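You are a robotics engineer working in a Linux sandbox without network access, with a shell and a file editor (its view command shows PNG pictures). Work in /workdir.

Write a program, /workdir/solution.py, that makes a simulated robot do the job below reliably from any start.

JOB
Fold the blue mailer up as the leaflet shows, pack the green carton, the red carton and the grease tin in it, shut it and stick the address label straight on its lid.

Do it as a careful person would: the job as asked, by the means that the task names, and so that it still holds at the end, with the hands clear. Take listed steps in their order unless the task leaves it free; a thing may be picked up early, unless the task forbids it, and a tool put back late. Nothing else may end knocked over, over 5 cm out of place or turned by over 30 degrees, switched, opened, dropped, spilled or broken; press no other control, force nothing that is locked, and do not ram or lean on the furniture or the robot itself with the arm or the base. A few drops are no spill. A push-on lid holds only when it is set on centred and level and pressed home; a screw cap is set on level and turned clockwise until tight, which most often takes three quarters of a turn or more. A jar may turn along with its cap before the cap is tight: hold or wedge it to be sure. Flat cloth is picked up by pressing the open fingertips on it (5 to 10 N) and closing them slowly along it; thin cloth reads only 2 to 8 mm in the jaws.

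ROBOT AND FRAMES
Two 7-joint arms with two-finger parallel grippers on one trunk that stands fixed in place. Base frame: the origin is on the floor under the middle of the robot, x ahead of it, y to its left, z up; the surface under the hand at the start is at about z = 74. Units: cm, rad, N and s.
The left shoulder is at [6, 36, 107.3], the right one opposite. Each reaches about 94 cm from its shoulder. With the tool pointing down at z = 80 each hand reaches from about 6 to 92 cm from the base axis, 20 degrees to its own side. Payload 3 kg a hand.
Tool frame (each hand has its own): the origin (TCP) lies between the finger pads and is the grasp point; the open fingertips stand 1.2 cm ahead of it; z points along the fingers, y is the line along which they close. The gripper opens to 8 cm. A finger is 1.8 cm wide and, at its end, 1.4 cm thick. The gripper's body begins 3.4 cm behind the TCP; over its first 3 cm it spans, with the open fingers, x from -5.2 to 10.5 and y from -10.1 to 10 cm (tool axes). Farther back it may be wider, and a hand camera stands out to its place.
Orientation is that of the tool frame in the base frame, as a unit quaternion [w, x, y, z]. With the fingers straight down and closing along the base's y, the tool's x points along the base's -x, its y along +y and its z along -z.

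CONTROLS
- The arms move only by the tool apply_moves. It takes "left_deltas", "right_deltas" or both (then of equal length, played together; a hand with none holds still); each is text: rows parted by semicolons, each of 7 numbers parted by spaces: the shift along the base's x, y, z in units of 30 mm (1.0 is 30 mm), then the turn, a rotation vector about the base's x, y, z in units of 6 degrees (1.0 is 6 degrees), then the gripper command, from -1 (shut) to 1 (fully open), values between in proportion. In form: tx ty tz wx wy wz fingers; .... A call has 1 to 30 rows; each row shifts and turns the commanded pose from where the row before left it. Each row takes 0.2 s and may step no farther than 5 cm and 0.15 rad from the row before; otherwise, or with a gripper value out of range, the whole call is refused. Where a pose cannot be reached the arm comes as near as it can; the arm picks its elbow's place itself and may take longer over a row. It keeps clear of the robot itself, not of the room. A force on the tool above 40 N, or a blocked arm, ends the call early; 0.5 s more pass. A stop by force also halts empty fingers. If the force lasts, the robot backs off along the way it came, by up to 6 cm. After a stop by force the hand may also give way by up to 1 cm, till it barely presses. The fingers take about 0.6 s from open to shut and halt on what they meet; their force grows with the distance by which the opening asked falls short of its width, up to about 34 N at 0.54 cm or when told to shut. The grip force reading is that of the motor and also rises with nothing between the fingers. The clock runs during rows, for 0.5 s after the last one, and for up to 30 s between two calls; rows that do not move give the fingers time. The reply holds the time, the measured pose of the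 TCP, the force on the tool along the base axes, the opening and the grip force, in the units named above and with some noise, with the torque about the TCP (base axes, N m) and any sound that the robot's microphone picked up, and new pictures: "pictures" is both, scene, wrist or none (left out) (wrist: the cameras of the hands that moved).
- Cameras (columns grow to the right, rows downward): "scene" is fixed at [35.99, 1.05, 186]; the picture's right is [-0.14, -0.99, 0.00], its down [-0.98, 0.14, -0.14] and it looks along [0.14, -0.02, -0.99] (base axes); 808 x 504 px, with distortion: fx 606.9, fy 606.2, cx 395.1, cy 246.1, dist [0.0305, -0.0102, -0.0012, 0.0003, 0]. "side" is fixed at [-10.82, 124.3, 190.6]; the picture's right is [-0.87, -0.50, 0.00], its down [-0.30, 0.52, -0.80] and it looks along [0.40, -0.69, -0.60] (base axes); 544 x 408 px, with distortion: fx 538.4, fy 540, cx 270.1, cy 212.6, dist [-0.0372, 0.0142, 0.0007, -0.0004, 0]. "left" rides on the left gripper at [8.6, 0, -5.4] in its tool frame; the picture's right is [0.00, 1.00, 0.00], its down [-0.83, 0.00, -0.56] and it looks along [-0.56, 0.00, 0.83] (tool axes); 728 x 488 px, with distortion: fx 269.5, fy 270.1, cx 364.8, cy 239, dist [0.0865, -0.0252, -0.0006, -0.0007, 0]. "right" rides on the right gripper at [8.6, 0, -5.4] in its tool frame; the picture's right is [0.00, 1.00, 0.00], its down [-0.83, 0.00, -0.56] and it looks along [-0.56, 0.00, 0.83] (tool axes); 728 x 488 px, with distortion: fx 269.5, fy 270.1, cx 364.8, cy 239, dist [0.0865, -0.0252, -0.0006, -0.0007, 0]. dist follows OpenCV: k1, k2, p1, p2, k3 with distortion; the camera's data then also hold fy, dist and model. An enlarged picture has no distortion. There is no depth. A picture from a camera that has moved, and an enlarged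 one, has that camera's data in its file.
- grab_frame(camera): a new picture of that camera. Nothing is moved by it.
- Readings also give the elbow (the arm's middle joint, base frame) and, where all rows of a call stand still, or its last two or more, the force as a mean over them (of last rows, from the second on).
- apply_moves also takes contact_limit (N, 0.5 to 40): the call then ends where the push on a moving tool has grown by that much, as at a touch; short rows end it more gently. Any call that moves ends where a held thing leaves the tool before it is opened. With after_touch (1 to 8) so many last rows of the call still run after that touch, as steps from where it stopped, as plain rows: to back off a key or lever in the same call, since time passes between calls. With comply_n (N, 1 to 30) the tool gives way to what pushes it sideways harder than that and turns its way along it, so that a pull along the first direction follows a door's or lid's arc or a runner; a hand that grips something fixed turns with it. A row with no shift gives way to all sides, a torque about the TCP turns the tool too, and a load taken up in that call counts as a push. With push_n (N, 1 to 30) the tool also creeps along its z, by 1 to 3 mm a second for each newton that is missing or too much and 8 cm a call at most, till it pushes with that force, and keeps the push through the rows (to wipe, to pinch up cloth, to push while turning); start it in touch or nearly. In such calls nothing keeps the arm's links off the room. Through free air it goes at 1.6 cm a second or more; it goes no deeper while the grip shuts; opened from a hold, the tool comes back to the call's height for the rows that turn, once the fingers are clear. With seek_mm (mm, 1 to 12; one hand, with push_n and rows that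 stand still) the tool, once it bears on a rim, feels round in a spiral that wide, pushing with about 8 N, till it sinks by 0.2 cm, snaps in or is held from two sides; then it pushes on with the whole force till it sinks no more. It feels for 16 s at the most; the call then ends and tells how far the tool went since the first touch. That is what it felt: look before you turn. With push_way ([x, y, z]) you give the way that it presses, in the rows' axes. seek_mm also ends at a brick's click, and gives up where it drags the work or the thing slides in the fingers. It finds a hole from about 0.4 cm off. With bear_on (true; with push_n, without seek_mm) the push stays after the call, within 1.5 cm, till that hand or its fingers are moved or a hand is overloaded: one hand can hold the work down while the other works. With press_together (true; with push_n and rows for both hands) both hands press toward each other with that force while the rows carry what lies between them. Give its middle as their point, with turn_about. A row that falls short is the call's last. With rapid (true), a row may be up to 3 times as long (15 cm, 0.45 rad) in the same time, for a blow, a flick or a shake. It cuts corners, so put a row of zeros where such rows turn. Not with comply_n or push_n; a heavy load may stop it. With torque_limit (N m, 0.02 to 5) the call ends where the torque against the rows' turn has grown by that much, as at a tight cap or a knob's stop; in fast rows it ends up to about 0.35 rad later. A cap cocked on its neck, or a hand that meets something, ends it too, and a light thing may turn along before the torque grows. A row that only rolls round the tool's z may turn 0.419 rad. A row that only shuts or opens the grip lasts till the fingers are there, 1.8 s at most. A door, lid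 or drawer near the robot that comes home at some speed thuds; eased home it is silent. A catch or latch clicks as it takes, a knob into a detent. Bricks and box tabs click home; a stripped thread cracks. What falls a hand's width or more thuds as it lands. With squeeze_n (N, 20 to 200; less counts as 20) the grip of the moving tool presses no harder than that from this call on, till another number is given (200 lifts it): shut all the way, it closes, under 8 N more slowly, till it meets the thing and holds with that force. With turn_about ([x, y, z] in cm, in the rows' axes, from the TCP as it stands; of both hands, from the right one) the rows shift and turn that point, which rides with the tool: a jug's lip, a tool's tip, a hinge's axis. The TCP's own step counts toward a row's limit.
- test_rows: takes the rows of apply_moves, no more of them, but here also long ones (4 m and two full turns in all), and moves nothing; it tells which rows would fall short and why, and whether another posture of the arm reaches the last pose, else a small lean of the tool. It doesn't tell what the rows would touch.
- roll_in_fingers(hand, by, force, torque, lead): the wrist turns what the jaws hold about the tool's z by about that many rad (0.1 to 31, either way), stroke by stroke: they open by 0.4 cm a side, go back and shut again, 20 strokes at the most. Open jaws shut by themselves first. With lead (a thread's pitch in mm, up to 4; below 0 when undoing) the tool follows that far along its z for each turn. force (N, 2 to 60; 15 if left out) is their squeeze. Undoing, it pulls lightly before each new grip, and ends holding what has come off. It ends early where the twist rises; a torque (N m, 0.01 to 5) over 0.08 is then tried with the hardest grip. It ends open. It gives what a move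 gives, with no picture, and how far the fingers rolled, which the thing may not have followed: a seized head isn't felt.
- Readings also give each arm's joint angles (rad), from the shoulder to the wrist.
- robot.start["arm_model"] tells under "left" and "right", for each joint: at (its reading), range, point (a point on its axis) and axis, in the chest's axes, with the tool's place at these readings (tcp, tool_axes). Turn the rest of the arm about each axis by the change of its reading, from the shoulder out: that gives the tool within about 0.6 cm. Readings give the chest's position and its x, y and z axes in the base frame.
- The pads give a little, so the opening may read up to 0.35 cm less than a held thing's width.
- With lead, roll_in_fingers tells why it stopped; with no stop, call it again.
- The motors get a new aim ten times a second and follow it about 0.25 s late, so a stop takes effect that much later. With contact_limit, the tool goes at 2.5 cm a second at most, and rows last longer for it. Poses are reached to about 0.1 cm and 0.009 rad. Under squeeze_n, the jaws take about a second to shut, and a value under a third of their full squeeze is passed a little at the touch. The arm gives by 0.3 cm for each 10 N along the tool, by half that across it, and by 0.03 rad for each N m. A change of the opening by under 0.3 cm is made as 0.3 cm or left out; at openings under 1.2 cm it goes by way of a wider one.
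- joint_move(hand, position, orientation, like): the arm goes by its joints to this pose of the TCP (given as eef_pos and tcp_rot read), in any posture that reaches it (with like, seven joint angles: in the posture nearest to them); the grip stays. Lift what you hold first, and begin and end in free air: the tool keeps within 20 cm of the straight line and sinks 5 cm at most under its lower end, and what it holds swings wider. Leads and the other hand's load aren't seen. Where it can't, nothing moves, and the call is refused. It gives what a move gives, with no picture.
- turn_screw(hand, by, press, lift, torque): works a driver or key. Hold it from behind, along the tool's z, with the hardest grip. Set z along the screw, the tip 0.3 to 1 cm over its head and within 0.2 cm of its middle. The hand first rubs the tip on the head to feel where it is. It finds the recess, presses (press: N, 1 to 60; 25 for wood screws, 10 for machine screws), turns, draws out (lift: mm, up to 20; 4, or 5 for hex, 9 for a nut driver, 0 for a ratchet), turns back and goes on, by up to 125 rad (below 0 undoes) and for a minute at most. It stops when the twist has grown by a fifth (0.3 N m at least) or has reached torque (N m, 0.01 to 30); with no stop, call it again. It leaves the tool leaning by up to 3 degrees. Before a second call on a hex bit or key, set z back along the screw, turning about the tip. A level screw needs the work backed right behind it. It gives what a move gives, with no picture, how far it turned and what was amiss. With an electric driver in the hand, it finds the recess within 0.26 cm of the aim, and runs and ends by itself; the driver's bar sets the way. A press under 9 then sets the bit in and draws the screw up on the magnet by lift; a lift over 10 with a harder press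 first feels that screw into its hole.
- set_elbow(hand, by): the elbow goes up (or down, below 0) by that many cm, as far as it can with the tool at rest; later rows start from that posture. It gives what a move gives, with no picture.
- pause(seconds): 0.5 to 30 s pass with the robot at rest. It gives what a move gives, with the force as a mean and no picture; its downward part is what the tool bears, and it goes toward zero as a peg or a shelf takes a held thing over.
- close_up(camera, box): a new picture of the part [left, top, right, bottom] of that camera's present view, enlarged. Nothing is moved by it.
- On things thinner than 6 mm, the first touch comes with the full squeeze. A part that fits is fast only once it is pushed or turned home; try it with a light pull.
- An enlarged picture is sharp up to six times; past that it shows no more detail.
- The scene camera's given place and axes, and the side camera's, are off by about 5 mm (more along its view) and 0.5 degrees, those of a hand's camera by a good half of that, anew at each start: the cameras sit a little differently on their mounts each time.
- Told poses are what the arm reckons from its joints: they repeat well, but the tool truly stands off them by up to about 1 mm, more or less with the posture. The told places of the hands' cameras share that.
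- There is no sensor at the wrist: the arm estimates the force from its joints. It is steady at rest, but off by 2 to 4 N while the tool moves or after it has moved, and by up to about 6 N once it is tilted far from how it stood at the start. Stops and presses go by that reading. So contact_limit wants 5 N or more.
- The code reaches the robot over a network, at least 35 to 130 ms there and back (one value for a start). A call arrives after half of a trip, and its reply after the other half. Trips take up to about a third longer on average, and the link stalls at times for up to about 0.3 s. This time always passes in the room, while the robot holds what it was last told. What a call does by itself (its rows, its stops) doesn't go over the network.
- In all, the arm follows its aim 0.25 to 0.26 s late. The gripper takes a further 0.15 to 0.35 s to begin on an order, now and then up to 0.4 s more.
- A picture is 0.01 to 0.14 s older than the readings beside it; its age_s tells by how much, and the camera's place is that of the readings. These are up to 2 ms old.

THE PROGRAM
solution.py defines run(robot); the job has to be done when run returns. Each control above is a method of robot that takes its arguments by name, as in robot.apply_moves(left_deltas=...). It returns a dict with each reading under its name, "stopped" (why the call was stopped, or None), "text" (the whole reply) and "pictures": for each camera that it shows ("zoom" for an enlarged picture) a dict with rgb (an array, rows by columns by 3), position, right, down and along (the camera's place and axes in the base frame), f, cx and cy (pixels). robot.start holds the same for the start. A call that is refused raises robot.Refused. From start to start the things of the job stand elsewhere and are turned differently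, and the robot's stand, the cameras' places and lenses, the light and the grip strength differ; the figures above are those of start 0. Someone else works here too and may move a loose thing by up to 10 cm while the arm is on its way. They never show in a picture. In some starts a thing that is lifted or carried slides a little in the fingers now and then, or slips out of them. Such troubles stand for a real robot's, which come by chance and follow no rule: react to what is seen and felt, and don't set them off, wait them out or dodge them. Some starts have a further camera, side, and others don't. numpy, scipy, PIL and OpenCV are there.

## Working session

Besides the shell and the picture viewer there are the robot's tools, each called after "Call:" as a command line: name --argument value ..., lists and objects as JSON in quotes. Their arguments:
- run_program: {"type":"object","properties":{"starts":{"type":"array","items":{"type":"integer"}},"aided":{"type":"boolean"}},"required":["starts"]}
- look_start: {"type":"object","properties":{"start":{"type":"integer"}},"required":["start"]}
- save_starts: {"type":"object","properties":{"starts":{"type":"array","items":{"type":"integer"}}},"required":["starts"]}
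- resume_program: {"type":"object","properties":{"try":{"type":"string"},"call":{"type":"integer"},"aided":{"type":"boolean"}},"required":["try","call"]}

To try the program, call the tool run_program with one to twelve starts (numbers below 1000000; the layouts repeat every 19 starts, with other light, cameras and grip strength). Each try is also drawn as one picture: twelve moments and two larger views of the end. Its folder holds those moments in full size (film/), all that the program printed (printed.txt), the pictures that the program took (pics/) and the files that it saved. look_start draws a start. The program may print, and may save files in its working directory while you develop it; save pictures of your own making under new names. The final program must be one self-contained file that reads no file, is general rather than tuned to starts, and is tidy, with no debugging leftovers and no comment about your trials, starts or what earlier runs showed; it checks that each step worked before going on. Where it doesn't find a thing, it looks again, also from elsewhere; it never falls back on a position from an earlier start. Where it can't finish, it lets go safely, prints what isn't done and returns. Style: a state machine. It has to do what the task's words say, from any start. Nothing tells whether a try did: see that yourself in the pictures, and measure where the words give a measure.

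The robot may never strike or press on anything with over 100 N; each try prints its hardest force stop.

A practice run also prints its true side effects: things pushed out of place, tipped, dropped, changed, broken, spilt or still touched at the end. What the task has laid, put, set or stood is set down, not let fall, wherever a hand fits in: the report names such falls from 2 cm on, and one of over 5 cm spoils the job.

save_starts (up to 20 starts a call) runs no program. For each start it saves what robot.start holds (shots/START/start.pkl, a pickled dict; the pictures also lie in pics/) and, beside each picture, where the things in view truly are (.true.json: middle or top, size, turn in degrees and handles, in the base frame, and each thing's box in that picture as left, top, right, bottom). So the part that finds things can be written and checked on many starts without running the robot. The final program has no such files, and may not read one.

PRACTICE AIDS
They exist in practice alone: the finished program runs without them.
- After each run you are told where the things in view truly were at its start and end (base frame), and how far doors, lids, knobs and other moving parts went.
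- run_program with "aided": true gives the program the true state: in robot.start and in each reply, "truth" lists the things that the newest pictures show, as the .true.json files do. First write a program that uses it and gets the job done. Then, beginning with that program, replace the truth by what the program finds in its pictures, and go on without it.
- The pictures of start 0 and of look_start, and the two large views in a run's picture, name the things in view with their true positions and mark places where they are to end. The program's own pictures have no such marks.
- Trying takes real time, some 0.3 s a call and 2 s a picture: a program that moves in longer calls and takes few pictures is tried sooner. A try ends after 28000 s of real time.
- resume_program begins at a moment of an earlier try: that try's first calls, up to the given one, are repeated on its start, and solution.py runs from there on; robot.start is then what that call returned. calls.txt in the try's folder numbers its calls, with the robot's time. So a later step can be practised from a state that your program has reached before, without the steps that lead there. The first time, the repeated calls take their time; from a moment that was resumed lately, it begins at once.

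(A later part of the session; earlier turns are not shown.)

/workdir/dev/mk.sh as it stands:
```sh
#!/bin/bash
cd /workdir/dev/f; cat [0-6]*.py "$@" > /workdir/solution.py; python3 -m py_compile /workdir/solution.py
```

Call:
resume_program --try "runs/170_start104" --call 276

```text
start 104: the program ran to its end; ended at 591 s after 63 calls; force stops 0; side effects: none; picture: runs/174_start104/film.png
truly, at the start (base frame, cm): blue mailer middle [46.0, 3.1, 74.1], turned -100.0 degrees; green carton middle [55.3, 35.2, 75.6], turned -85.0 degrees; blue mailer inside top [46.4, 3.0, 74.3], turned -100.0 degrees; red carton middle [47.5, 34.5, 75.6], turned -85.0 degrees; grease tin middle [39.9, 33.9, 75.6], turned -85.0 degrees; address label middle [47.0, -31.1, 81.5], turned -101.0 degrees; blue mailer right lid wing middle [61.9, -11.1, 74.1], turned to 0.0 degrees (shut 90.0, open 0.0); order board middle [47.3, 34.5, 74.4], turned -85.0 degrees; blue mailer tuck flap middle [72.2, -1.4, 74.1], turned to -0.0 degrees (shut 90.0, open 0.0); blue mailer lid middle [63.8, 0.0, 74.1], turned to -0.0 degrees (shut 90.0, open 0.0); blue mailer right back ear middle [52.8, -10.3, 74.1], turned to 0.0 degrees (shut 90.0, open 0.0); mailer leaflet middle [92.3, -5.6, 87.3], turned -101.0 degrees; blue mailer back wall middle [55.0, 1.5, 74.1], turned to -0.0 degrees (shut 90.0, open 0.0); blue mailer left inner wall middle [49.5, 23.6, 74.1], turned to 0.0 degrees (shut 90.0, open 0.0); label feeder middle [51.2, -31.9, 77.7], turned -101.0 degrees; orange towel middle [64.8, 56.0, 75.9], its own corners [[61.8, 51.2, 74.3], [56.2, 59.6, 74.3], [59.7, 60.9, 78.0], [77.1, 47.5, 74.3]], 36% lying open
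truly, at the end (base frame, cm): blue mailer middle [57.0, 0.1, 74.1], turned -90.0 degrees; green carton middle [57.9, -2.7, 75.1], turned -1.0 degrees; blue mailer inside top [57.4, 0.1, 74.3], turned -90.0 degrees; red carton middle [57.7, 3.1, 75.1], turned 0.0 degrees; grease tin middle [56.5, 0.2, 76.7], turned 137.0 degrees; address label middle [47.0, -31.1, 81.5], turned -101.0 degrees; label feeder middle [51.2, -31.9, 77.7], turned -101.0 degrees; blue mailer left lid wing middle [62.7, 11.4, 86.5], turned to 0.1 degrees (shut 90.0, open 0.0); blue mailer right lid wing middle [62.7, -11.1, 86.5], turned to 1.2 degrees (shut 90.0, open 0.0); order board middle [47.3, 34.5, 74.4], turned -85.0 degrees; orange towel middle [64.8, 56.0, 75.9], its own corners [[61.8, 51.2, 74.3], [56.2, 59.6, 74.3], [59.7, 60.9, 78.0], [77.1, 47.5, 74.3]], 36% lying open; teal swim shirt middle [68.7, -57.9, 77.2], its own corners (two of the hem, then the upper outer ends) [[76.6, -57.5, 74.1], [69.4, -58.3, 74.1], [63.8, -48.1, 74.1], [74.2, -65.6, 74.1]], the middle of its top edge [60.3, -55.7, 74.5], 21% lying open; blue mailer left wall top middle [57.0, 9.7, 81.1], turned to 81.8 degrees (shut 90.0, open 0.0); blue mailer right wall top middle [57.0, -9.4, 81.1], turned to 81.7 degrees (shut 90.0, open 0.0); blue mailer tuck flap middle [62.7, 0.1, 95.1], turned to 1.1 degrees (shut 90.0, open 0.0); blue mailer left outer wall middle [57.0, 10.0, 77.6], turned to 89.6 degrees (shut 90.0, open 0.0)
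truly, parts that move: blue mailer right lid wing turns from 90 (shut) to 0 (open) degrees: 0 at the start, 0 to 3 on the way, 1.2 at the end; blue mailer tuck flap turns from 90 (shut) to 0 (open) degrees: -0 at the start, -0 to 3.7 on the way, 1.1 at the end; blue mailer lid turns from 90 (shut) to 0 (open) degrees: -0 at the start, -0 to 12.9 on the way, 0.6 at the end; blue mailer right back ear turns from 90 (shut) to 0 (open) degrees: 0 at the start, -1.2 to 141.5 on the way, 89.5 at the end; blue mailer back wall turns from 90 (shut) to 0 (open) degrees: -0 at the start, -0 to 90.6 on the way, 89.2 at the end; blue mailer left inner wall turns from 90 (shut) to 0 (open) degrees: 0 at the start, 0 to 110.5 on the way, 97.6 at the end; blue mailer left wall top turns from 90 (shut) to 0 (open) degrees: 0 at the start, -0.5 to 98 on the way, 81.8 at the end; blue mailer left outer wall turns from 90 (shut) to 0 (open) degrees: -0 at the start, -0.3 to 90.4 on the way, 89.6 at the end
Not done: shut the lid, stick the label
```

```bash
cd /workdir; dev/mk.sh; cp solution.py dev/final9.py; cp -r dev/f dev/f_ctx24; awk 'length>120' solution.py; wc -l solution.py; grep -n "open(\|import \|print(" solution.py; python3 -m pyflakes solution.py 2>&1 | head
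```

```text
2096 solution.py
6:import re
7:from collections import Counter, namedtuple
8:from contextlib import suppress
9:from functools import cached_property
11:import cv2
12:import numpy as np
13:from scipy.spatial.transform import Rotation
1413:                print(f'{state}: {trouble}')
2096:            print('Not done:', ', '.join(job.to_do))
python3.13: No module named pyflakes
```

Call:
run_program --starts '[157,158,159,160,161,162,163,164,165,166,167,168]'

```text
start 157: the program ran to its end; ended at 769 s after 415 calls; force stops 0; side effects: none; picture: runs/175_start157/film.png
truly, at the start (base frame, cm): blue mailer middle [46.9, 9.5, 74.1], turned -95.0 degrees; green carton middle [51.8, 42.3, 75.6], turned 82.0 degrees; blue mailer inside top [47.3, 9.4, 74.3], turned -95.0 degrees; red carton middle [59.5, 41.2, 75.6], turned 82.0 degrees; grease tin middle [67.0, 40.2, 75.6], turned 82.0 degrees; address label middle [48.2, -30.2, 81.5], turned -97.0 degrees; blue mailer right lid wing middle [63.9, -3.3, 74.1], turned to 0.0 degrees (shut 90.0, open 0.0); blue mailer right back ear middle [54.8, -3.3, 74.1], turned to 0.0 degrees (shut 90.0, open 0.0); blue mailer lid middle [64.9, 7.9, 74.1], turned to -0.0 degrees (shut 90.0, open 0.0); blue mailer tuck flap middle [73.4, 7.2, 74.1], turned to -0.0 degrees (shut 90.0, open 0.0); blue mailer back wall middle [56.0, 8.7, 74.1], turned to -0.0 degrees (shut 90.0, open 0.0); blue mailer left inner wall middle [48.7, 30.2, 74.1], turned to 0.0 degrees (shut 90.0, open 0.0); blue mailer left wall top middle [48.3, 26.5, 74.1], turned to 0.0 degrees (shut 90.0, open 0.0); blue mailer right outer wall middle [45.8, -3.8, 74.1], turned to -0.0 degrees (shut 90.0, open 0.0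); order board middle [59.7, 41.2, 74.4], turned 82.0 degrees; blue mailer right wall top middle [45.5, -7.6, 74.1], turned to 0.0 degrees (shut 90.0, open 0.0)
truly, at the end (base frame, cm): blue mailer middle [56.5, 0.1, 74.1], turned -88.0 degrees; green carton middle [57.2, -3.0, 75.1], turned -178.0 degrees; blue mailer inside top [56.9, 0.1, 74.3], turned -88.0 degrees; red carton middle [57.1, 3.0, 75.1], turned -178.0 degrees; grease tin middle [56.3, 0.0, 76.7], turned -96.0 degrees; address label middle [56.8, -2.1, 81.0], turned -88.0 degrees; label feeder middle [52.5, -30.7, 77.7], turned -97.0 degrees; order board middle [59.7, 41.2, 74.4], turned 82.0 degrees; teal swim shirt middle [68.7, -52.9, 77.2], its own corners (two of the hem, then the upper outer ends) [[76.6, -52.5, 74.1], [69.4, -53.3, 74.1], [63.8, -43.1, 74.1], [74.2, -60.6, 74.1]], the middle of its top edge [60.3, -50.7, 74.5], 21% lying open; blue mailer left wall top middle [56.3, 9.6, 81.1], turned to 80.5 degrees (shut 90.0, open 0.0); blue mailer right wall top middle [56.8, -9.5, 81.1], turned to 80.3 degrees (shut 90.0, open 0.0); orange towel middle [64.8, 61.0, 75.9], its own corners [[61.8, 56.2, 74.3], [56.2, 64.6, 74.3], [59.7, 65.9, 78.0], [77.1, 52.5, 74.3]], 36% lying open; blue mailer left outer wall middle [56.3, 9.9, 77.6], turned to 89.7 degrees (shut 90.0, open 0.0); blue mailer right outer wall middle [56.8, -9.8, 77.6], turned to 89.7 degrees (shut 90.0, open 0.0); blue mailer left back ear middle [59.4, 9.7, 77.4], turned to 89.5 degrees (shut 90.0, open 0.0); blue mailer left inner wall middle [56.3, 9.2, 77.8], turned to 98.8 degrees (shut 90.0, open 0.0)
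truly, parts that move: blue mailer right lid wing turns from 90 (shut) to 0 (open) degrees: 0 at the start, 0 to 157.6 on the way, 91.5 at the end; blue mailer right back ear turns from 90 (shut) to 0 (open) degrees: 0 at the start, -1.2 to 145.9 on the way, 89.5 at the end; blue mailer lid turns from 90 (shut) to 0 (open) degrees: -0 at the start, -2.2 to 91.5 on the way, 91.5 at the end; blue mailer tuck flap turns from 90 (shut) to 0 (open) degrees: -0 at the start, -0 to 119.6 on the way, 88.1 at the end; blue mailer back wall turns from 90 (shut) to 0 (open) degrees: -0 at the start, -0 to 91.1 on the way, 90.9 at the end; blue mailer left inner wall turns from 90 (shut) to 0 (open) degrees: 0 at the start, 0 to 109.5 on the way, 98.8 at the end; blue mailer left wall top turns from 90 (shut) to 0 (open) degrees: 0 at the start, -0.6 to 98.1 on the way, 80.5 at the end; blue mailer right outer wall turns from 90 (shut) to 0 (open) degrees: -0 at the start, -0 to 90.4 on the way, 89.7 at the end

start 158: the program ran to its end; ended at 729 s after 399 calls; force stops 0; side effects: none; picture: runs/175_start158/film.png
truly, at the start (base frame, cm): blue mailer middle [56.3, 16.5, 74.1], turned -111.0 degrees; green carton middle [83.4, 45.9, 75.6], turned -93.0 degrees; blue mailer inside top [56.7, 16.4, 74.3], turned -111.0 degrees; red carton middle [75.6, 46.3, 75.6], turned -93.0 degrees; grease tin middle [68.0, 46.6, 75.6], turned -93.0 degrees; address label middle [63.2, -23.8, 81.5], turned -121.0 degrees; blue mailer right wall top middle [50.2, 0.6, 74.1], turned to 0.0 degrees (shut 90.0, open 0.0); blue mailer right outer wall middle [51.6, 4.1, 74.1], turned to -0.0 degrees (shut 90.0, open 0.0); blue mailer right inner wall middle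 [48.9, -2.9, 74.1], turned to 0.0 degrees (shut 90.0, open 0.0); blue mailer right back ear middle [60.4, 2.1, 74.1], turned to 0.0 degrees (shut 90.0, open 0.0); blue mailer right front ear middle [43.7, 8.5, 74.1], turned to -0.0 degrees (shut 90.0, open 0.0); blue mailer right lid wing middle [69.1, -0.5, 74.1], turned to 0.0 degrees (shut 90.0, open 0.0); blue mailer back wall middle [64.8, 13.3, 74.1], turned to -0.0 degrees (shut 90.0, open 0.0); blue mailer left front ear middle [52.3, 30.9, 74.1], turned to -0.0 degrees (shut 90.0, open 0.0); blue mailer front wall middle [47.9, 19.8, 74.1], turned to 0.0 degrees (shut 90.0, open 0.0); blue mailer lid middle [73.2, 10.0, 74.1], turned to -0.0 degrees (shut 90.0, open 0.0)
truly, at the end (base frame, cm): blue mailer middle [57.0, -0.2, 74.1], turned -91.0 degrees; green carton middle [57.6, -3.2, 75.1], turned -2.0 degrees; blue mailer inside top [57.4, -0.2, 74.3], turned -91.0 degrees; red carton middle [57.9, 2.7, 75.1], turned -1.0 degrees; grease tin middle [57.0, -0.1, 76.7], turned 86.0 degrees; address label middle [57.2, -2.3, 81.0], turned -90.0 degrees; label feeder middle [66.9, -26.0, 77.7], turned -121.0 degrees; order board middle [75.4, 46.3, 74.4], turned -93.0 degrees; blue mailer right wall top middle [56.9, -9.7, 81.1], turned to 82.2 degrees (shut 90.0, open 0.0); blue mailer left wall top middle [57.2, 9.3, 81.1], turned to 82.1 degrees (shut 90.0, open 0.0); teal swim shirt middle [83.7, -47.9, 77.2], its own corners (two of the hem, then the upper outer ends) [[91.6, -47.4, 74.1], [84.4, -48.3, 74.1], [78.8, -38.1, 74.1], [89.2, -55.6, 74.1]], the middle of its top edge [75.3, -45.7, 74.5], 21% lying open; blue mailer right outer wall middle [56.9, -10.0, 77.6], turned to 89.6 degrees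 (shut 90.0, open 0.0); blue mailer left outer wall middle [57.2, 9.7, 77.6], turned to 89.7 degrees (shut 90.0, open 0.0); blue mailer right back ear middle [59.9, -9.7, 77.4], turned to 89.5 degrees (shut 90.0, open 0.0); blue mailer right inner wall middle [56.9, -9.3, 77.7], turned to 97.1 degrees (shut 90.0, open 0.0); blue mailer right lid wing middle [57.1, -8.7, 78.3], turned to 93.8 degrees (shut 90.0, open 0.0)
truly, parts that move: blue mailer right wall top turns from 90 (shut) to 0 (open) degrees: 0 at the start, 0 to 98.1 on the way, 82.2 at the end; blue mailer right outer wall turns from 90 (shut) to 0 (open) degrees: -0 at the start, -0 to 90.4 on the way, 89.6 at the end; blue mailer right inner wall turns from 90 (shut) to 0 (open) degrees: 0 at the start, 0 to 105.6 on the way, 97.1 at the end; blue mailer right back ear turns from 90 (shut) to 0 (open) degrees: 0 at the start, -1.2 to 145.6 on the way, 89.5 at the end; blue mailer right front ear turns from 90 (shut) to 0 (open) degrees: -0 at the start, -24 to 136.2 on the way, 89.5 at the end; blue mailer right lid wing turns from 90 (shut) to 0 (open) degrees: 0 at the start, 0 to 159.9 on the way, 93.8 at the end; blue mailer back wall turns from 90 (shut) to 0 (open) degrees: -0 at the start, -0 to 91.1 on the way, 90.9 at the end; blue mailer left front ear turns from 90 (shut) to 0 (open) degrees: -0 at the start, -24 to 132.6 on the way, 89.5 at the end

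start 159: the program ran to its end; ended at 762 s after 410 calls; force stops 0; side effects: none; picture: runs/175_start159/film.png
truly, at the start (base frame, cm): blue mailer middle [51.0, 11.7, 74.1], turned -63.0 degrees; green carton middle [58.7, 44.0, 75.6], turned 79.0 degrees; blue mailer inside top [51.3, 11.9, 74.3], turned -63.0 degrees; red carton middle [66.3, 42.6, 75.6], turned 79.0 degrees; grease tin middle [73.8, 41.2, 75.6], turned 79.0 degrees; address label middle [49.0, -30.3, 81.5], turned -67.0 degrees; blue mailer right front ear middle [48.3, -3.1, 74.1], turned to -0.0 degrees (shut 90.0, open 0.0); blue mailer left inner wall middle [41.7, 30.3, 74.1], turned to 0.0 degrees (shut 90.0, open 0.0); blue mailer right wall top middle [58.6, -3.6, 74.1], turned to 0.0 degrees (shut 90.0, open 0.0); blue mailer right outer wall middle [56.9, -0.2, 74.1], turned to -0.0 degrees (shut 90.0, open 0.0); blue mailer left wall top middle [43.4, 27.0, 74.1], turned to 0.0 degrees (shut 90.0, open 0.0); blue mailer right inner wall middle [60.3, -6.9, 74.1], turned to 0.0 degrees (shut 90.0, open 0.0); blue mailer left outer wall middle [45.0, 23.6, 74.1], turned to -0.0 degrees (shut 90.0, open 0.0); blue mailer front wall middle [42.9, 7.6, 74.1], turned to 0.0 degrees (shut 90.0, open 0.0); label feeder middle [52.9, -28.7, 77.7], turned -67.0 degrees; blue mailer left back ear middle [53.6, 26.4, 74.1], turned to 0.0 degrees (shut 90.0, open 0.0)
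truly, at the end (base frame, cm): blue mailer middle [57.0, -0.4, 74.1], turned -90.0 degrees; green carton middle [57.5, -3.3, 75.1], turned 180.0 degrees; blue mailer inside top [57.4, -0.4, 74.3], turned -90.0 degrees; red carton middle [57.6, 2.5, 75.1], turned 180.0 degrees; grease tin middle [56.7, -0.4, 76.7], turned -101.0 degrees; address label middle [57.2, -2.4, 81.0], turned -91.0 degrees; label feeder middle [53.0, -28.6, 77.7], turned -67.0 degrees; order board middle [66.5, 42.5, 74.4], turned 79.0 degrees; teal swim shirt middle [73.7, -52.9, 77.2], its own corners (two of the hem, then the upper outer ends) [[81.6, -52.4, 74.1], [74.4, -53.3, 74.1], [68.8, -43.1, 74.1], [79.2, -60.6, 74.1]], the middle of its top edge [65.3, -50.7, 74.5], 21% lying open; blue mailer right wall top middle [57.0, -9.9, 81.1], turned to 84.7 degrees (shut 90.0, open 0.0); blue mailer left wall top middle [57.1, 9.2, 81.1], turned to 87.4 degrees (shut 90.0, open 0.0); orange towel middle [69.7, 61.0, 75.9], its own corners [[66.8, 56.2, 74.3], [61.1, 64.6, 74.3], [64.7, 65.9, 78.0], [82.1, 52.6, 74.3]], 36% lying open; blue mailer right outer wall middle [57.0, -10.2, 77.6], turned to 89.6 degrees (shut 90.0, open 0.0); blue mailer right lid wing middle [57.1, -9.0, 78.3], turned to 91.6 degrees (shut 90.0, open 0.0); blue mailer right back ear middle [60.0, -9.9, 77.4], turned to 89.5 degrees (shut 90.0, open 0.0); blue mailer right inner wall middle [57.0, -9.5, 77.7], turned to 94.7 degrees (shut 90.0, open 0.0)
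truly, parts that move: blue mailer right front ear turns from 90 (shut) to 0 (open) degrees: -0 at the start, -23.2 to 134.4 on the way, 89.5 at the end; blue mailer left inner wall turns from 90 (shut) to 0 (open) degrees: 0 at the start, 0 to 108.2 on the way, 91.9 at the end; blue mailer right wall top turns from 90 (shut) to 0 (open) degrees: 0 at the start, 0 to 98.4 on the way, 84.7 at the end; blue mailer right outer wall turns from 90 (shut) to 0 (open) degrees: -0 at the start, -0 to 90.4 on the way, 89.6 at the end; blue mailer left wall top turns from 90 (shut) to 0 (open) degrees: 0 at the start, -0.5 to 98.3 on the way, 87.4 at the end; blue mailer right inner wall turns from 90 (shut) to 0 (open) degrees: 0 at the start, -0.1 to 108.2 on the way, 94.7 at the end; blue mailer left outer wall turns from 90 (shut) to 0 (open) degrees: -0 at the start, -0 to 90.4 on the way, 89.6 at the end; blue mailer front wall turns from 90 (shut) to 0 (open) degrees: 0 at the start, 0 to 144.9 on the way, 89.4 at the end

start 160: the program ran to its end; ended at 733 s after 408 calls; force stops 0; side effects: none; picture: runs/175_start160/film.png
truly, at the start (base frame, cm): blue mailer middle [56.4, 8.1, 74.1], turned -94.0 degrees; green carton middle [58.7, 38.4, 75.6], turned -177.0 degrees; blue mailer inside top [56.8, 8.0, 74.3], turned -94.0 degrees; red carton middle [58.3, 46.2, 75.6], turned -177.0 degrees; grease tin middle [57.9, 53.8, 75.6], turned -177.0 degrees; address label middle [64.0, -29.9, 81.5], turned -85.0 degrees; blue mailer right front ear middle [46.6, -3.2, 74.1], turned to -0.0 degrees (shut 90.0, open 0.0); order board middle [58.3, 46.4, 74.4], turned -177.0 degrees; blue mailer right outer wall middle [55.5, -5.2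, 74.1], turned to -0.0 degrees (shut 90.0, open 0.0); blue mailer front wall middle [47.4, 8.7, 74.1], turned to 0.0 degrees (shut 90.0, open 0.0); blue mailer right wall top middle [55.2, -9.0, 74.1], turned to 0.0 degrees (shut 90.0, open 0.0); blue mailer right inner wall middle [54.9, -12.7, 74.1], turned to 0.0 degrees (shut 90.0, open 0.0); blue mailer left inner wall middle [58.0, 28.8, 74.1], turned to 0.0 degrees (shut 90.0, open 0.0); blue mailer left wall top middle [57.7, 25.1, 74.1], turned to 0.0 degrees (shut 90.0, open 0.0); blue mailer left outer wall middle [57.4, 21.3, 74.1], turned to -0.0 degrees (shut 90.0, open 0.0); blue mailer right back ear middle [64.5, -4.6, 74.1], turned to 0.0 degrees (shut 90.0, open 0.0)
truly, at the end (base frame, cm): blue mailer middle [56.6, 0.2, 74.1], turned -89.0 degrees; green carton middle [57.5, -2.8, 75.1], turned -179.0 degrees; blue mailer inside top [57.0, 0.2, 74.3], turned -89.0 degrees; red carton middle [57.5, 3.1, 75.1], turned -179.0 degrees; grease tin middle [56.5, 0.1, 76.7], turned 4.0 degrees; address label middle [56.8, -1.9, 81.0], turned -90.0 degrees; label feeder middle [68.3, -29.5, 77.7], turned -85.0 degrees; order board middle [58.3, 46.4, 74.4], turned -177.0 degrees; blue mailer left wall top middle [56.5, 9.7, 81.1], turned to 80.9 degrees (shut 90.0, open 0.0); blue mailer right wall top middle [56.8, -9.3, 81.1], turned to 82.4 degrees (shut 90.0, open 0.0); teal swim shirt middle [78.7, -52.9, 77.2], its own corners (two of the hem, then the upper outer ends) [[86.6, -52.5, 74.1], [79.4, -53.3, 74.1], [73.8, -43.1, 74.1], [84.2, -60.6, 74.1]], the middle of its top edge [70.3, -50.7, 74.5], 21% lying open; blue mailer left outer wall middle [56.5, 10.1, 77.6], turned to 89.7 degrees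 (shut 90.0, open 0.0); blue mailer right outer wall middle [56.8, -9.6, 77.6], turned to 89.6 degrees (shut 90.0, open 0.0); blue mailer left back ear middle [59.6, 9.8, 77.4], turned to 89.5 degrees (shut 90.0, open 0.0); blue mailer left inner wall middle [56.5, 9.3, 77.8], turned to 98.4 degrees (shut 90.0, open 0.0); blue mailer left lid wing middle [56.7, 8.7, 78.3], turned to 94.5 degrees (shut 90.0, open 0.0)
truly, parts that move: blue mailer right front ear turns from 90 (shut) to 0 (open) degrees: -0 at the start, -23.3 to 134.4 on the way, 89.5 at the end; blue mailer right outer wall turns from 90 (shut) to 0 (open) degrees: -0 at the start, -0.1 to 90.4 on the way, 89.6 at the end; blue mailer front wall turns from 90 (shut) to 0 (open) degrees: 0 at the start, 0 to 144.9 on the way, 89.4 at the end; blue mailer right wall top turns from 90 (shut) to 0 (open) degrees: 0 at the start, 0 to 98.1 on the way, 82.4 at the end; blue mailer right inner wall turns from 90 (shut) to 0 (open) degrees: 0 at the start, 0 to 104.1 on the way, 96.9 at the end; blue mailer left inner wall turns from 90 (shut) to 0 (open) degrees: 0 at the start, 0 to 112 on the way, 98.4 at the end; blue mailer left wall top turns from 90 (shut) to 0 (open) degrees: 0 at the start, -0.6 to 96.6 on the way, 80.9 at the end; blue mailer left outer wall turns from 90 (shut) to 0 (open) degrees: -0 at the start, -0 to 90.4 on the way, 89.7 at the end

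start 161: the program ran to its end; ended at 797 s after 416 calls; force stops 0; side effects: none; picture: runs/175_start161/film.png
truly, at the start (base frame, cm): blue mailer middle [46.0, 3.1, 74.1], turned -100.0 degrees; green carton middle [55.3, 35.2, 75.6], turned -85.0 degrees; blue mailer inside top [46.4, 3.0, 74.3], turned -100.0 degrees; red carton middle [47.5, 34.5, 75.6], turned -85.0 degrees; grease tin middle [39.9, 33.9, 75.6], turned -85.0 degrees; address label middle [47.0, -31.1, 81.5], turned -101.0 degrees; blue mailer right back ear middle [52.8, -10.3, 74.1], turned to 0.0 degrees (shut 90.0, open 0.0); blue mailer right lid wing middle [61.9, -11.0, 74.1], turned to 0.0 degrees (shut 90.0, open 0.0); blue mailer right outer wall middle [43.8, -10.0, 74.1], turned to -0.0 degrees (shut 90.0, open 0.0); blue mailer back wall middle [55.0, 1.6, 74.1], turned to -0.0 degrees (shut 90.0, open 0.0); blue mailer right wall top middle [43.1, -13.8, 74.1], turned to 0.0 degrees (shut 90.0, open 0.0); order board middle [47.3, 34.5, 74.4], turned -85.0 degrees; blue mailer lid middle [63.8, 0.1, 74.1], turned to -0.0 degrees (shut 90.0, open 0.0); blue mailer right inner wall middle [42.5, -17.4, 74.1], turned to 0.0 degrees (shut 90.0, open 0.0); blue mailer left inner wall middle [49.5, 23.6, 74.1], turned to 0.0 degrees (shut 90.0, open 0.0); label feeder middle [51.3, -31.9, 77.7], turned -101.0 degrees
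truly, at the end (base frame, cm): blue mailer middle [56.5, 0.0, 74.1], turned -89.0 degrees; green carton middle [57.4, -3.1, 75.1], turned 1.0 degrees; red carton middle [57.3, 3.0, 75.1], turned 1.0 degrees; grease tin middle [56.4, 0.0, 76.7], turned 95.0 degrees; address label middle [56.8, -1.9, 81.0], turned -89.0 degrees; label feeder middle [51.2, -31.9, 77.7], turned -101.0 degrees; order board middle [47.3, 34.5, 74.4], turned -85.0 degrees; orange towel middle [64.7, 56.0, 75.9], its own corners [[61.8, 51.2, 74.3], [56.1, 59.6, 74.3], [59.7, 60.9, 78.0], [77.1, 47.6, 74.3]], 36% lying open; teal swim shirt middle [68.7, -57.9, 77.2], its own corners (two of the hem, then the upper outer ends) [[76.6, -57.4, 74.1], [69.4, -58.3, 74.1], [63.8, -48.1, 74.1], [74.2, -65.6, 74.1]], the middle of its top edge [60.3, -55.7, 74.5], 21% lying open; blue mailer left wall top middle [56.4, 9.5, 81.1], turned to 85.9 degrees (shut 90.0, open 0.0); blue mailer right wall top middle [56.7, -9.5, 81.1], turned to 86.8 degrees (shut 90.0, open 0.0); blue mailer left outer wall middle [56.4, 9.9, 77.6], turned to 89.6 degrees (shut 90.0, open 0.0); blue mailer right outer wall middle [56.7, -9.8, 77.6], turned to 89.6 degrees (shut 90.0, open 0.0); blue mailer left back ear middle [59.5, 9.6, 77.4], turned to 89.5 degrees (shut 90.0, open 0.0); blue mailer left lid wing middle [56.6, 8.6, 78.3], turned to 93.2 degrees (shut 90.0, open 0.0); blue mailer left inner wall middle [56.4, 9.1, 77.7], turned to 93.5 degrees (shut 90.0, open 0.0)
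truly, parts that move: blue mailer right back ear turns from 90 (shut) to 0 (open) degrees: 0 at the start, -1.2 to 144 on the way, 89.5 at the end; blue mailer right lid wing turns from 90 (shut) to 0 (open) degrees: 0 at the start, 0 to 158 on the way, 91.8 at the end; blue mailer right outer wall turns from 90 (shut) to 0 (open) degrees: -0 at the start, -0 to 90.4 on the way, 89.6 at the end; blue mailer back wall turns from 90 (shut) to 0 (open) degrees: -0 at the start, -0 to 91.1 on the way, 90.9 at the end; blue mailer right wall top turns from 90 (shut) to 0 (open) degrees: 0 at the start, 0 to 98.1 on the way, 86.8 at the end; blue mailer lid turns from 90 (shut) to 0 (open) degrees: -0 at the start, -2.2 to 91.5 on the way, 91.5 at the end; blue mailer right inner wall turns from 90 (shut) to 0 (open) degrees: 0 at the start, -0.1 to 105.8 on the way, 92.6 at the end; blue mailer left inner wall turns from 90 (shut) to 0 (open) degrees: 0 at the start, 0 to 110.4 on the way, 93.5 at the end

start 162: the program ran to its end; ended at 770 s after 409 calls; force stops 0; side effects: none; picture: runs/175_start162/film.png
truly, at the start (base frame, cm): blue mailer middle [56.6, -2.1, 74.1], turned -100.0 degrees; green carton middle [65.3, 30.2, 75.6], turned -90.0 degrees; blue mailer inside top [57.0, -2.1, 74.3], turned -100.0 degrees; red carton middle [57.5, 30.2, 75.6], turned -90.0 degrees; grease tin middle [49.9, 30.3, 75.6], turned -90.0 degrees; address label middle [54.9, -37.3, 81.5], turned -99.0 degrees; order board middle [57.3, 30.2, 74.4], turned -90.0 degrees; blue mailer right back ear middle [63.3, -15.4, 74.1], turned to 0.0 degrees (shut 90.0, open 0.0); blue mailer right outer wall middle [54.3, -15.2, 74.1], turned to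 -0.0 degrees (shut 90.0, open 0.0); blue mailer right wall top middle [53.6, -18.9, 74.1], turned to 0.0 degrees (shut 90.0, open 0.0); blue mailer right lid wing middle [72.4, -16.3, 74.1], turned to 0.0 degrees (shut 90.0, open 0.0); blue mailer back wall middle [65.5, -3.6, 74.1], turned to -0.0 degrees (shut 90.0, open 0.0); blue mailer right inner wall middle [53.0, -22.6, 74.1], turned to 0.0 degrees (shut 90.0, open 0.0); blue mailer left inner wall middle [60.2, 18.4, 74.1], turned to 0.0 degrees (shut 90.0, open 0.0); blue mailer lid middle [74.3, -5.2, 74.1], turned to -0.0 degrees (shut 90.0, open 0.0); blue mailer right front ear middle [45.7, -12.3, 74.1], turned to -0.0 degrees (shut 90.0, open 0.0)
truly, at the end (base frame, cm): blue mailer middle [57.3, 0.1, 74.1], turned -90.0 degrees; green carton middle [58.0, -3.0, 75.1], turned -1.0 degrees; blue mailer inside top [57.7, 0.1, 74.3], turned -90.0 degrees; red carton middle [57.9, 3.0, 75.1], turned 1.0 degrees; grease tin middle [56.9, 0.1, 76.7], turned 90.0 degrees; address label middle [57.5, -1.9, 81.0], turned -90.0 degrees; label feeder middle [59.1, -38.0, 77.7], turned -99.0 degrees; order board middle [57.3, 30.2, 74.4], turned -90.0 degrees; orange towel middle [74.7, 51.0, 75.9], its own corners [[71.8, 46.2, 74.3], [66.1, 54.6, 74.3], [69.7, 55.9, 78.0], [87.1, 42.6, 74.3]], 36% lying open; blue mailer left wall top middle [57.3, 9.6, 81.1], turned to 80.3 degrees (shut 90.0, open 0.0); blue mailer right wall top middle [57.3, -9.4, 81.1], turned to 80.6 degrees (shut 90.0, open 0.0); blue mailer left outer wall middle [57.3, 10.0, 77.6], turned to 89.7 degrees (shut 90.0, open 0.0); blue mailer right outer wall middle [57.3, -9.7, 77.6], turned to 89.7 degrees (shut 90.0, open 0.0);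 blue mailer left inner wall middle [57.3, 9.3, 77.8], turned to 99.0 degrees (shut 90.0, open 0.0); blue mailer left back ear middle [60.4, 9.6, 77.4], turned to 89.5 degrees (shut 90.0, open 0.0); blue mailer left lid wing middle [57.5, 8.6, 78.3], turned to 94.3 degrees (shut 90.0, open 0.0)
truly, parts that move: blue mailer right back ear turns from 90 (shut) to 0 (open) degrees: 0 at the start, -1.2 to 142.3 on the way, 89.5 at the end; blue mailer right outer wall turns from 90 (shut) to 0 (open) degrees: -0 at the start, -0 to 90.4 on the way, 89.7 at the end; blue mailer right wall top turns from 90 (shut) to 0 (open) degrees: 0 at the start, 0 to 98.1 on the way, 80.6 at the end; blue mailer right lid wing turns from 90 (shut) to 0 (open) degrees: 0 at the start, 0 to 158 on the way, 91.7 at the end; blue mailer back wall turns from 90 (shut) to 0 (open) degrees: -0 at the start, -0 to 91.1 on the way, 90.9 at the end; blue mailer right inner wall turns from 90 (shut) to 0 (open) degrees: 0 at the start, 0 to 104.6 on the way, 98.7 at the end; blue mailer left inner wall turns from 90 (shut) to 0 (open) degrees: 0 at the start, 0 to 113.3 on the way, 99 at the end; blue mailer lid turns from 90 (shut) to 0 (open) degrees: -0 at the start, -2.1 to 91.5 on the way, 91.5 at the end

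start 163: the program ran to its end; ended at 738 s after 409 calls; force stops 0; side effects: none; picture: runs/175_start163/film.png
truly, at the start (base frame, cm): blue mailer middle [38.0, 4.2, 74.1], turned -73.0 degrees; green carton middle [48.3, 34.0, 75.6], turned -94.0 degrees; blue mailer inside top [38.4, 4.3, 74.3], turned -73.0 degrees; red carton middle [40.5, 34.6, 75.6], turned -94.0 degrees; grease tin middle [32.9, 35.2, 75.6], turned -94.0 degrees; address label middle [47.3, -32.6, 81.5], turned -116.0 degrees; order board middle [40.3, 34.6, 74.4], turned -94.0 degrees; blue mailer left inner wall middle [31.8, 24.0, 74.1], turned to 0.0 degrees (shut 90.0, open 0.0); blue mailer left wall top middle [33.0, 20.5, 74.1], turned to 0.0 degrees (shut 90.0, open 0.0); blue mailer left back ear middle [43.0, 18.3, 74.1], turned to 0.0 degrees (shut 90.0, open 0.0); blue mailer left lid wing middle [51.9, 20.3, 74.1], turned to 0.0 degrees (shut 90.0, open 0.0); blue mailer right outer wall middle [42.0, -8.5, 74.1], turned to -0.0 degrees (shut 90.0, open 0.0); orange towel middle [59.8, 56.0, 75.9], its own corners [[56.8, 51.2, 74.3], [51.2, 59.6, 74.3], [54.7, 60.9, 78.0], [72.1, 47.5, 74.3]], 36% lying open; blue mailer right wall top middle [43.1, -12.2, 74.1], turned to 0.0 degrees (shut 90.0, open 0.0); blue mailer right back ear middle [50.2, -4.6, 74.1], turned to 0.0 degrees (shut 90.0, open 0.0); blue mailer left outer wall middle [34.1, 16.9, 74.1], turned to -0.0 degrees (shut 90.0, open 0.0)
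truly, at the end (base frame, cm): blue mailer middle [57.0, 0.0, 74.1], turned -92.0 degrees; green carton middle [57.7, -3.1, 75.1], turned -3.0 degrees; blue mailer inside top [57.4, 0.0, 74.3], turned -92.0 degrees; red carton middle [58.1, 2.9, 75.1], turned -3.0 degrees; grease tin middle [57.0, -0.1, 76.7], turned 84.0 degrees; address label middle [57.3, -2.1, 81.0], turned -91.0 degrees; label feeder middle [51.2, -34.5, 77.7], turned -116.0 degrees; orange towel middle [59.8, 56.0, 75.9], its own corners [[56.8, 51.2, 74.3], [51.2, 59.6, 74.3], [54.7, 60.9, 78.0], [72.1, 47.5, 74.3]], 36% lying open; teal swim shirt middle [63.7, -57.9, 77.2], its own corners (two of the hem, then the upper outer ends) [[71.6, -57.5, 74.1], [64.4, -58.3, 74.1], [58.8, -48.1, 74.1], [69.2, -65.6, 74.1]], the middle of its top edge [55.3, -55.7, 74.5], 21% lying open; order board middle [40.3, 34.6, 74.4], turned -94.0 degrees; blue mailer right wall top middle [56.8, -9.6, 81.1], turned to 82.6 degrees (shut 90.0, open 0.0); blue mailer left wall top middle [57.3, 9.5, 81.1], turned to 81.6 degrees (shut 90.0, open 0.0); blue mailer right outer wall middle [56.8, -9.9, 77.6], turned to 89.6 degrees (shut 90.0, open 0.0); blue mailer left outer wall middle [57.3, 9.8, 77.6], turned to 89.7 degrees (shut 90.0, open 0.0); blue mailer right back ear middle [59.8, -9.6, 77.4], turned to 89.5 degrees (shut 90.0, open 0.0); blue mailer right inner wall middle [56.8, -9.2, 77.7], turned to 96.8 degrees (shut 90.0, open 0.0)
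truly, parts that move: blue mailer left inner wall turns from 90 (shut) to 0 (open) degrees: 0 at the start, 0 to 110.1 on the way, 97.8 at the end; blue mailer left wall top turns from 90 (shut) to 0 (open) degrees: 0 at the start, -0.6 to 98.1 on the way, 81.6 at the end; blue mailer left back ear turns from 90 (shut) to 0 (open) degrees: 0 at the start, -2.6 to 142.8 on the way, 89.5 at the end; blue mailer left lid wing turns from 90 (shut) to 0 (open) degrees: 0 at the start, 0 to 158.8 on the way, 93.2 at the end; blue mailer right outer wall turns from 90 (shut) to 0 (open) degrees: -0 at the start, -0 to 90.4 on the way, 89.6 at the end; blue mailer right wall top turns from 90 (shut) to 0 (open) degrees: 0 at the start, 0 to 94.6 on the way, 82.6 at the end; blue mailer right back ear turns from 90 (shut) to 0 (open) degrees: 0 at the start, -1.2 to 145.6 on the way, 89.5 at the end; blue mailer left outer wall turns from 90 (shut) to 0 (open) degrees: -0 at the start, -0 to 90.4 on the way, 89.7 at the end

start 164: the program ran to its end; ended at 735 s after 388 calls; force stops 0; side effects: none; picture: runs/175_start164/film.png
truly, at the start (base frame, cm): blue mailer middle [55.1, -4.8, 74.1], turned -95.0 degrees; green carton middle [49.8, 25.7, 75.6], turned 96.0 degrees; blue mailer inside top [55.5, -4.8, 74.3], turned -95.0 degrees; red carton middle [57.5, 26.5, 75.6], turned 96.0 degrees; grease tin middle [65.1, 27.2, 75.6], turned 96.0 degrees; address label middle [56.4, -44.8, 81.5], turned -79.0 degrees; order board middle [57.7, 26.5, 74.4], turned 96.0 degrees; blue mailer right back ear middle [63.0, -17.5, 74.1], turned to 0.0 degrees (shut 90.0, open 0.0); blue mailer right lid wing middle [72.1, -17.5, 74.1], turned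 to 0.0 degrees (shut 90.0, open 0.0); blue mailer left inner wall middle [56.9, 16.0, 74.1], turned to 0.0 degrees (shut 90.0, open 0.0); blue mailer left wall top middle [56.6, 12.3, 74.1], turned to 0.0 degrees (shut 90.0, open 0.0); blue mailer left front ear middle [47.2, 8.0, 74.1], turned to -0.0 degrees (shut 90.0, open 0.0); blue mailer right outer wall middle [53.9, -18.0, 74.1], turned to -0.0 degrees (shut 90.0, open 0.0); blue mailer right wall top middle [53.6, -21.8, 74.1], turned to 0.0 degrees (shut 90.0, open 0.0); blue mailer back wall middle [64.2, -5.5, 74.1], turned to -0.0 degrees (shut 90.0, open 0.0); blue mailer lid middle [73.1, -6.3, 74.1], turned to -0.0 degrees (shut 90.0, open 0.0)
truly, at the end (base frame, cm): blue mailer middle [56.7, -3.3, 74.1], turned -90.0 degrees; green carton middle [57.7, -6.2, 75.1], turned 180.0 degrees; blue mailer inside top [57.1, -3.3, 74.3], turned -90.0 degrees; red carton middle [57.7, -0.2, 75.1], turned 180.0 degrees; grease tin middle [56.3, -3.3, 76.7], turned -85.0 degrees; address label middle [57.0, -5.4, 81.0], turned -89.0 degrees; label feeder middle [60.6, -43.9, 77.7], turned -79.0 degrees; order board middle [57.7, 26.5, 74.4], turned 96.0 degrees; blue mailer right wall top middle [56.8, -12.8, 81.0], turned to 91.1 degrees (shut 90.0, open 0.0); orange towel middle [74.7, 46.0, 75.9], its own corners [[71.8, 41.2, 74.3], [66.1, 49.6, 74.3], [69.7, 50.9, 78.0], [87.1, 37.6, 74.3]], 36% lying open; blue mailer right outer wall middle [56.8, -13.1, 77.6], turned to 89.6 degrees (shut 90.0, open 0.0); blue mailer right lid wing middle [56.9, -11.9, 78.3], turned to 92.2 degrees (shut 90.0, open 0.0); blue mailer right back ear middle [59.8, -12.8, 77.4], turned to 89.5 degrees (shut 90.0,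 open 0.0); blue mailer right inner wall middle [56.8, -12.4, 77.6], turned to 88.3 degrees (shut 90.0, open 0.0); blue mailer right front ear middle [53.6, -12.8, 77.5], turned to 89.5 degrees (shut 90.0, open 0.0); blue mailer left wall top middle [56.7, 6.3, 81.1], turned to 87.1 degrees (shut 90.0, open 0.0)
truly, parts that move: blue mailer right back ear turns from 90 (shut) to 0 (open) degrees: 0 at the start, -1.2 to 145.2 on the way, 89.5 at the end; blue mailer right lid wing turns from 90 (shut) to 0 (open) degrees: 0 at the start, 0 to 157.1 on the way, 92.2 at the end; blue mailer left inner wall turns from 90 (shut) to 0 (open) degrees: 0 at the start, 0 to 110 on the way, 92.3 at the end; blue mailer left wall top turns from 90 (shut) to 0 (open) degrees: 0 at the start, -0.5 to 98.1 on the way, 87.1 at the end; blue mailer left front ear turns from 90 (shut) to 0 (open) degrees: -0 at the start, -25.6 to 132.3 on the way, 89.5 at the end; blue mailer right outer wall turns from 90 (shut) to 0 (open) degrees: -0 at the start, -0 to 90.4 on the way, 89.6 at the end; blue mailer right wall top turns from 90 (shut) to 0 (open) degrees: 0 at the start, 0 to 98 on the way, 91.1 at the end; blue mailer back wall turns from 90 (shut) to 0 (open) degrees: -0 at the start, -0 to 91.1 on the way, 90.9 at the end

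start 165: the program ran to its end; ended at 775 s after 402 calls; force stops 0; side effects: none; picture: runs/175_start165/film.png
truly, at the start (base frame, cm): blue mailer middle [52.3, -2.0, 74.1], turned -116.0 degrees; green carton middle [54.5, 28.7, 75.6], turned 83.0 degrees; blue mailer inside top [52.7, -2.2, 74.3], turned -116.0 degrees; red carton middle [62.3, 27.8, 75.6], turned 83.0 degrees; grease tin middle [69.8, 27.0, 75.6], turned 83.0 degrees; address label middle [54.0, -44.9, 81.5], turned -76.0 degrees; blue mailer right wall top middle [44.9, -17.4, 74.1], turned to 0.0 degrees (shut 90.0, open 0.0); order board middle [62.5, 27.8, 74.4], turned 83.0 degrees; blue mailer right back ear middle [55.2, -16.7, 74.1], turned to 0.0 degrees (shut 90.0, open 0.0); blue mailer right outer wall middle [46.5, -14.0, 74.1], turned to -0.0 degrees (shut 90.0, open 0.0); blue mailer right inner wall middle [43.3, -20.8, 74.1], turned to 0.0 degrees (shut 90.0, open 0.0); blue mailer right lid wing middle [63.7, -20.0, 74.1], turned to 0.0 degrees (shut 90.0, open 0.0); blue mailer right front ear middle [39.0, -9.0, 74.1], turned to -0.0 degrees (shut 90.0, open 0.0); blue mailer left inner wall middle [61.3, 16.7, 74.1], turned to 0.0 degrees (shut 90.0, open 0.0); blue mailer back wall middle [60.5, -6.0, 74.1], turned to -0.0 degrees (shut 90.0, open 0.0); blue mailer left front ear middle [49.4, 12.7, 74.1], turned to -0.0 degrees (shut 90.0, open 0.0)
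truly, at the end (base frame, cm): blue mailer middle [56.4, -1.4, 74.1], turned -92.0 degrees; green carton middle [57.1, -4.4, 75.1], turned 178.0 degrees; blue mailer inside top [56.8, -1.4, 74.3], turned -92.0 degrees; red carton middle [57.3, 1.7, 75.1], turned 178.0 degrees; grease tin middle [56.6, -1.3, 76.7], turned -98.0 degrees; address label middle [56.6, -3.4, 81.0], turned -91.0 degrees; label feeder middle [58.1, -43.9, 77.7], turned -76.0 degrees; order board middle [62.5, 27.8, 74.4], turned 83.0 degrees; orange towel middle [74.8, 46.0, 75.9], its own corners [[71.8, 41.2, 74.3], [66.2, 49.6, 74.3], [69.7, 50.9, 78.0], [87.1, 37.5, 74.3]], 36% lying open; blue mailer right wall top middle [56.1, -10.9, 81.0], turned to 92.4 degrees (shut 90.0, open 0.0); blue mailer left wall top middle [56.7, 8.1, 81.1], turned to 87.8 degrees (shut 90.0, open 0.0); blue mailer right outer wall middle [56.1, -11.3, 77.6], turned to 89.6 degrees (shut 90.0, open 0.0); blue mailer right back ear middle [59.2, -11.0, 77.4], turned to 89.5 degrees (shut 90.0, open 0.0); blue mailer right lid wing middle [56.3, -10.0, 78.3], turned to 92.2 degrees (shut 90.0, open 0.0); blue mailer right inner wall middle [56.1, -10.6, 77.6], turned to 87.0 degrees (shut 90.0, open 0.0); blue mailer right front ear middle [53.0, -10.8, 77.5], turned to 89.5 degrees (shut 90.0, open 0.0)
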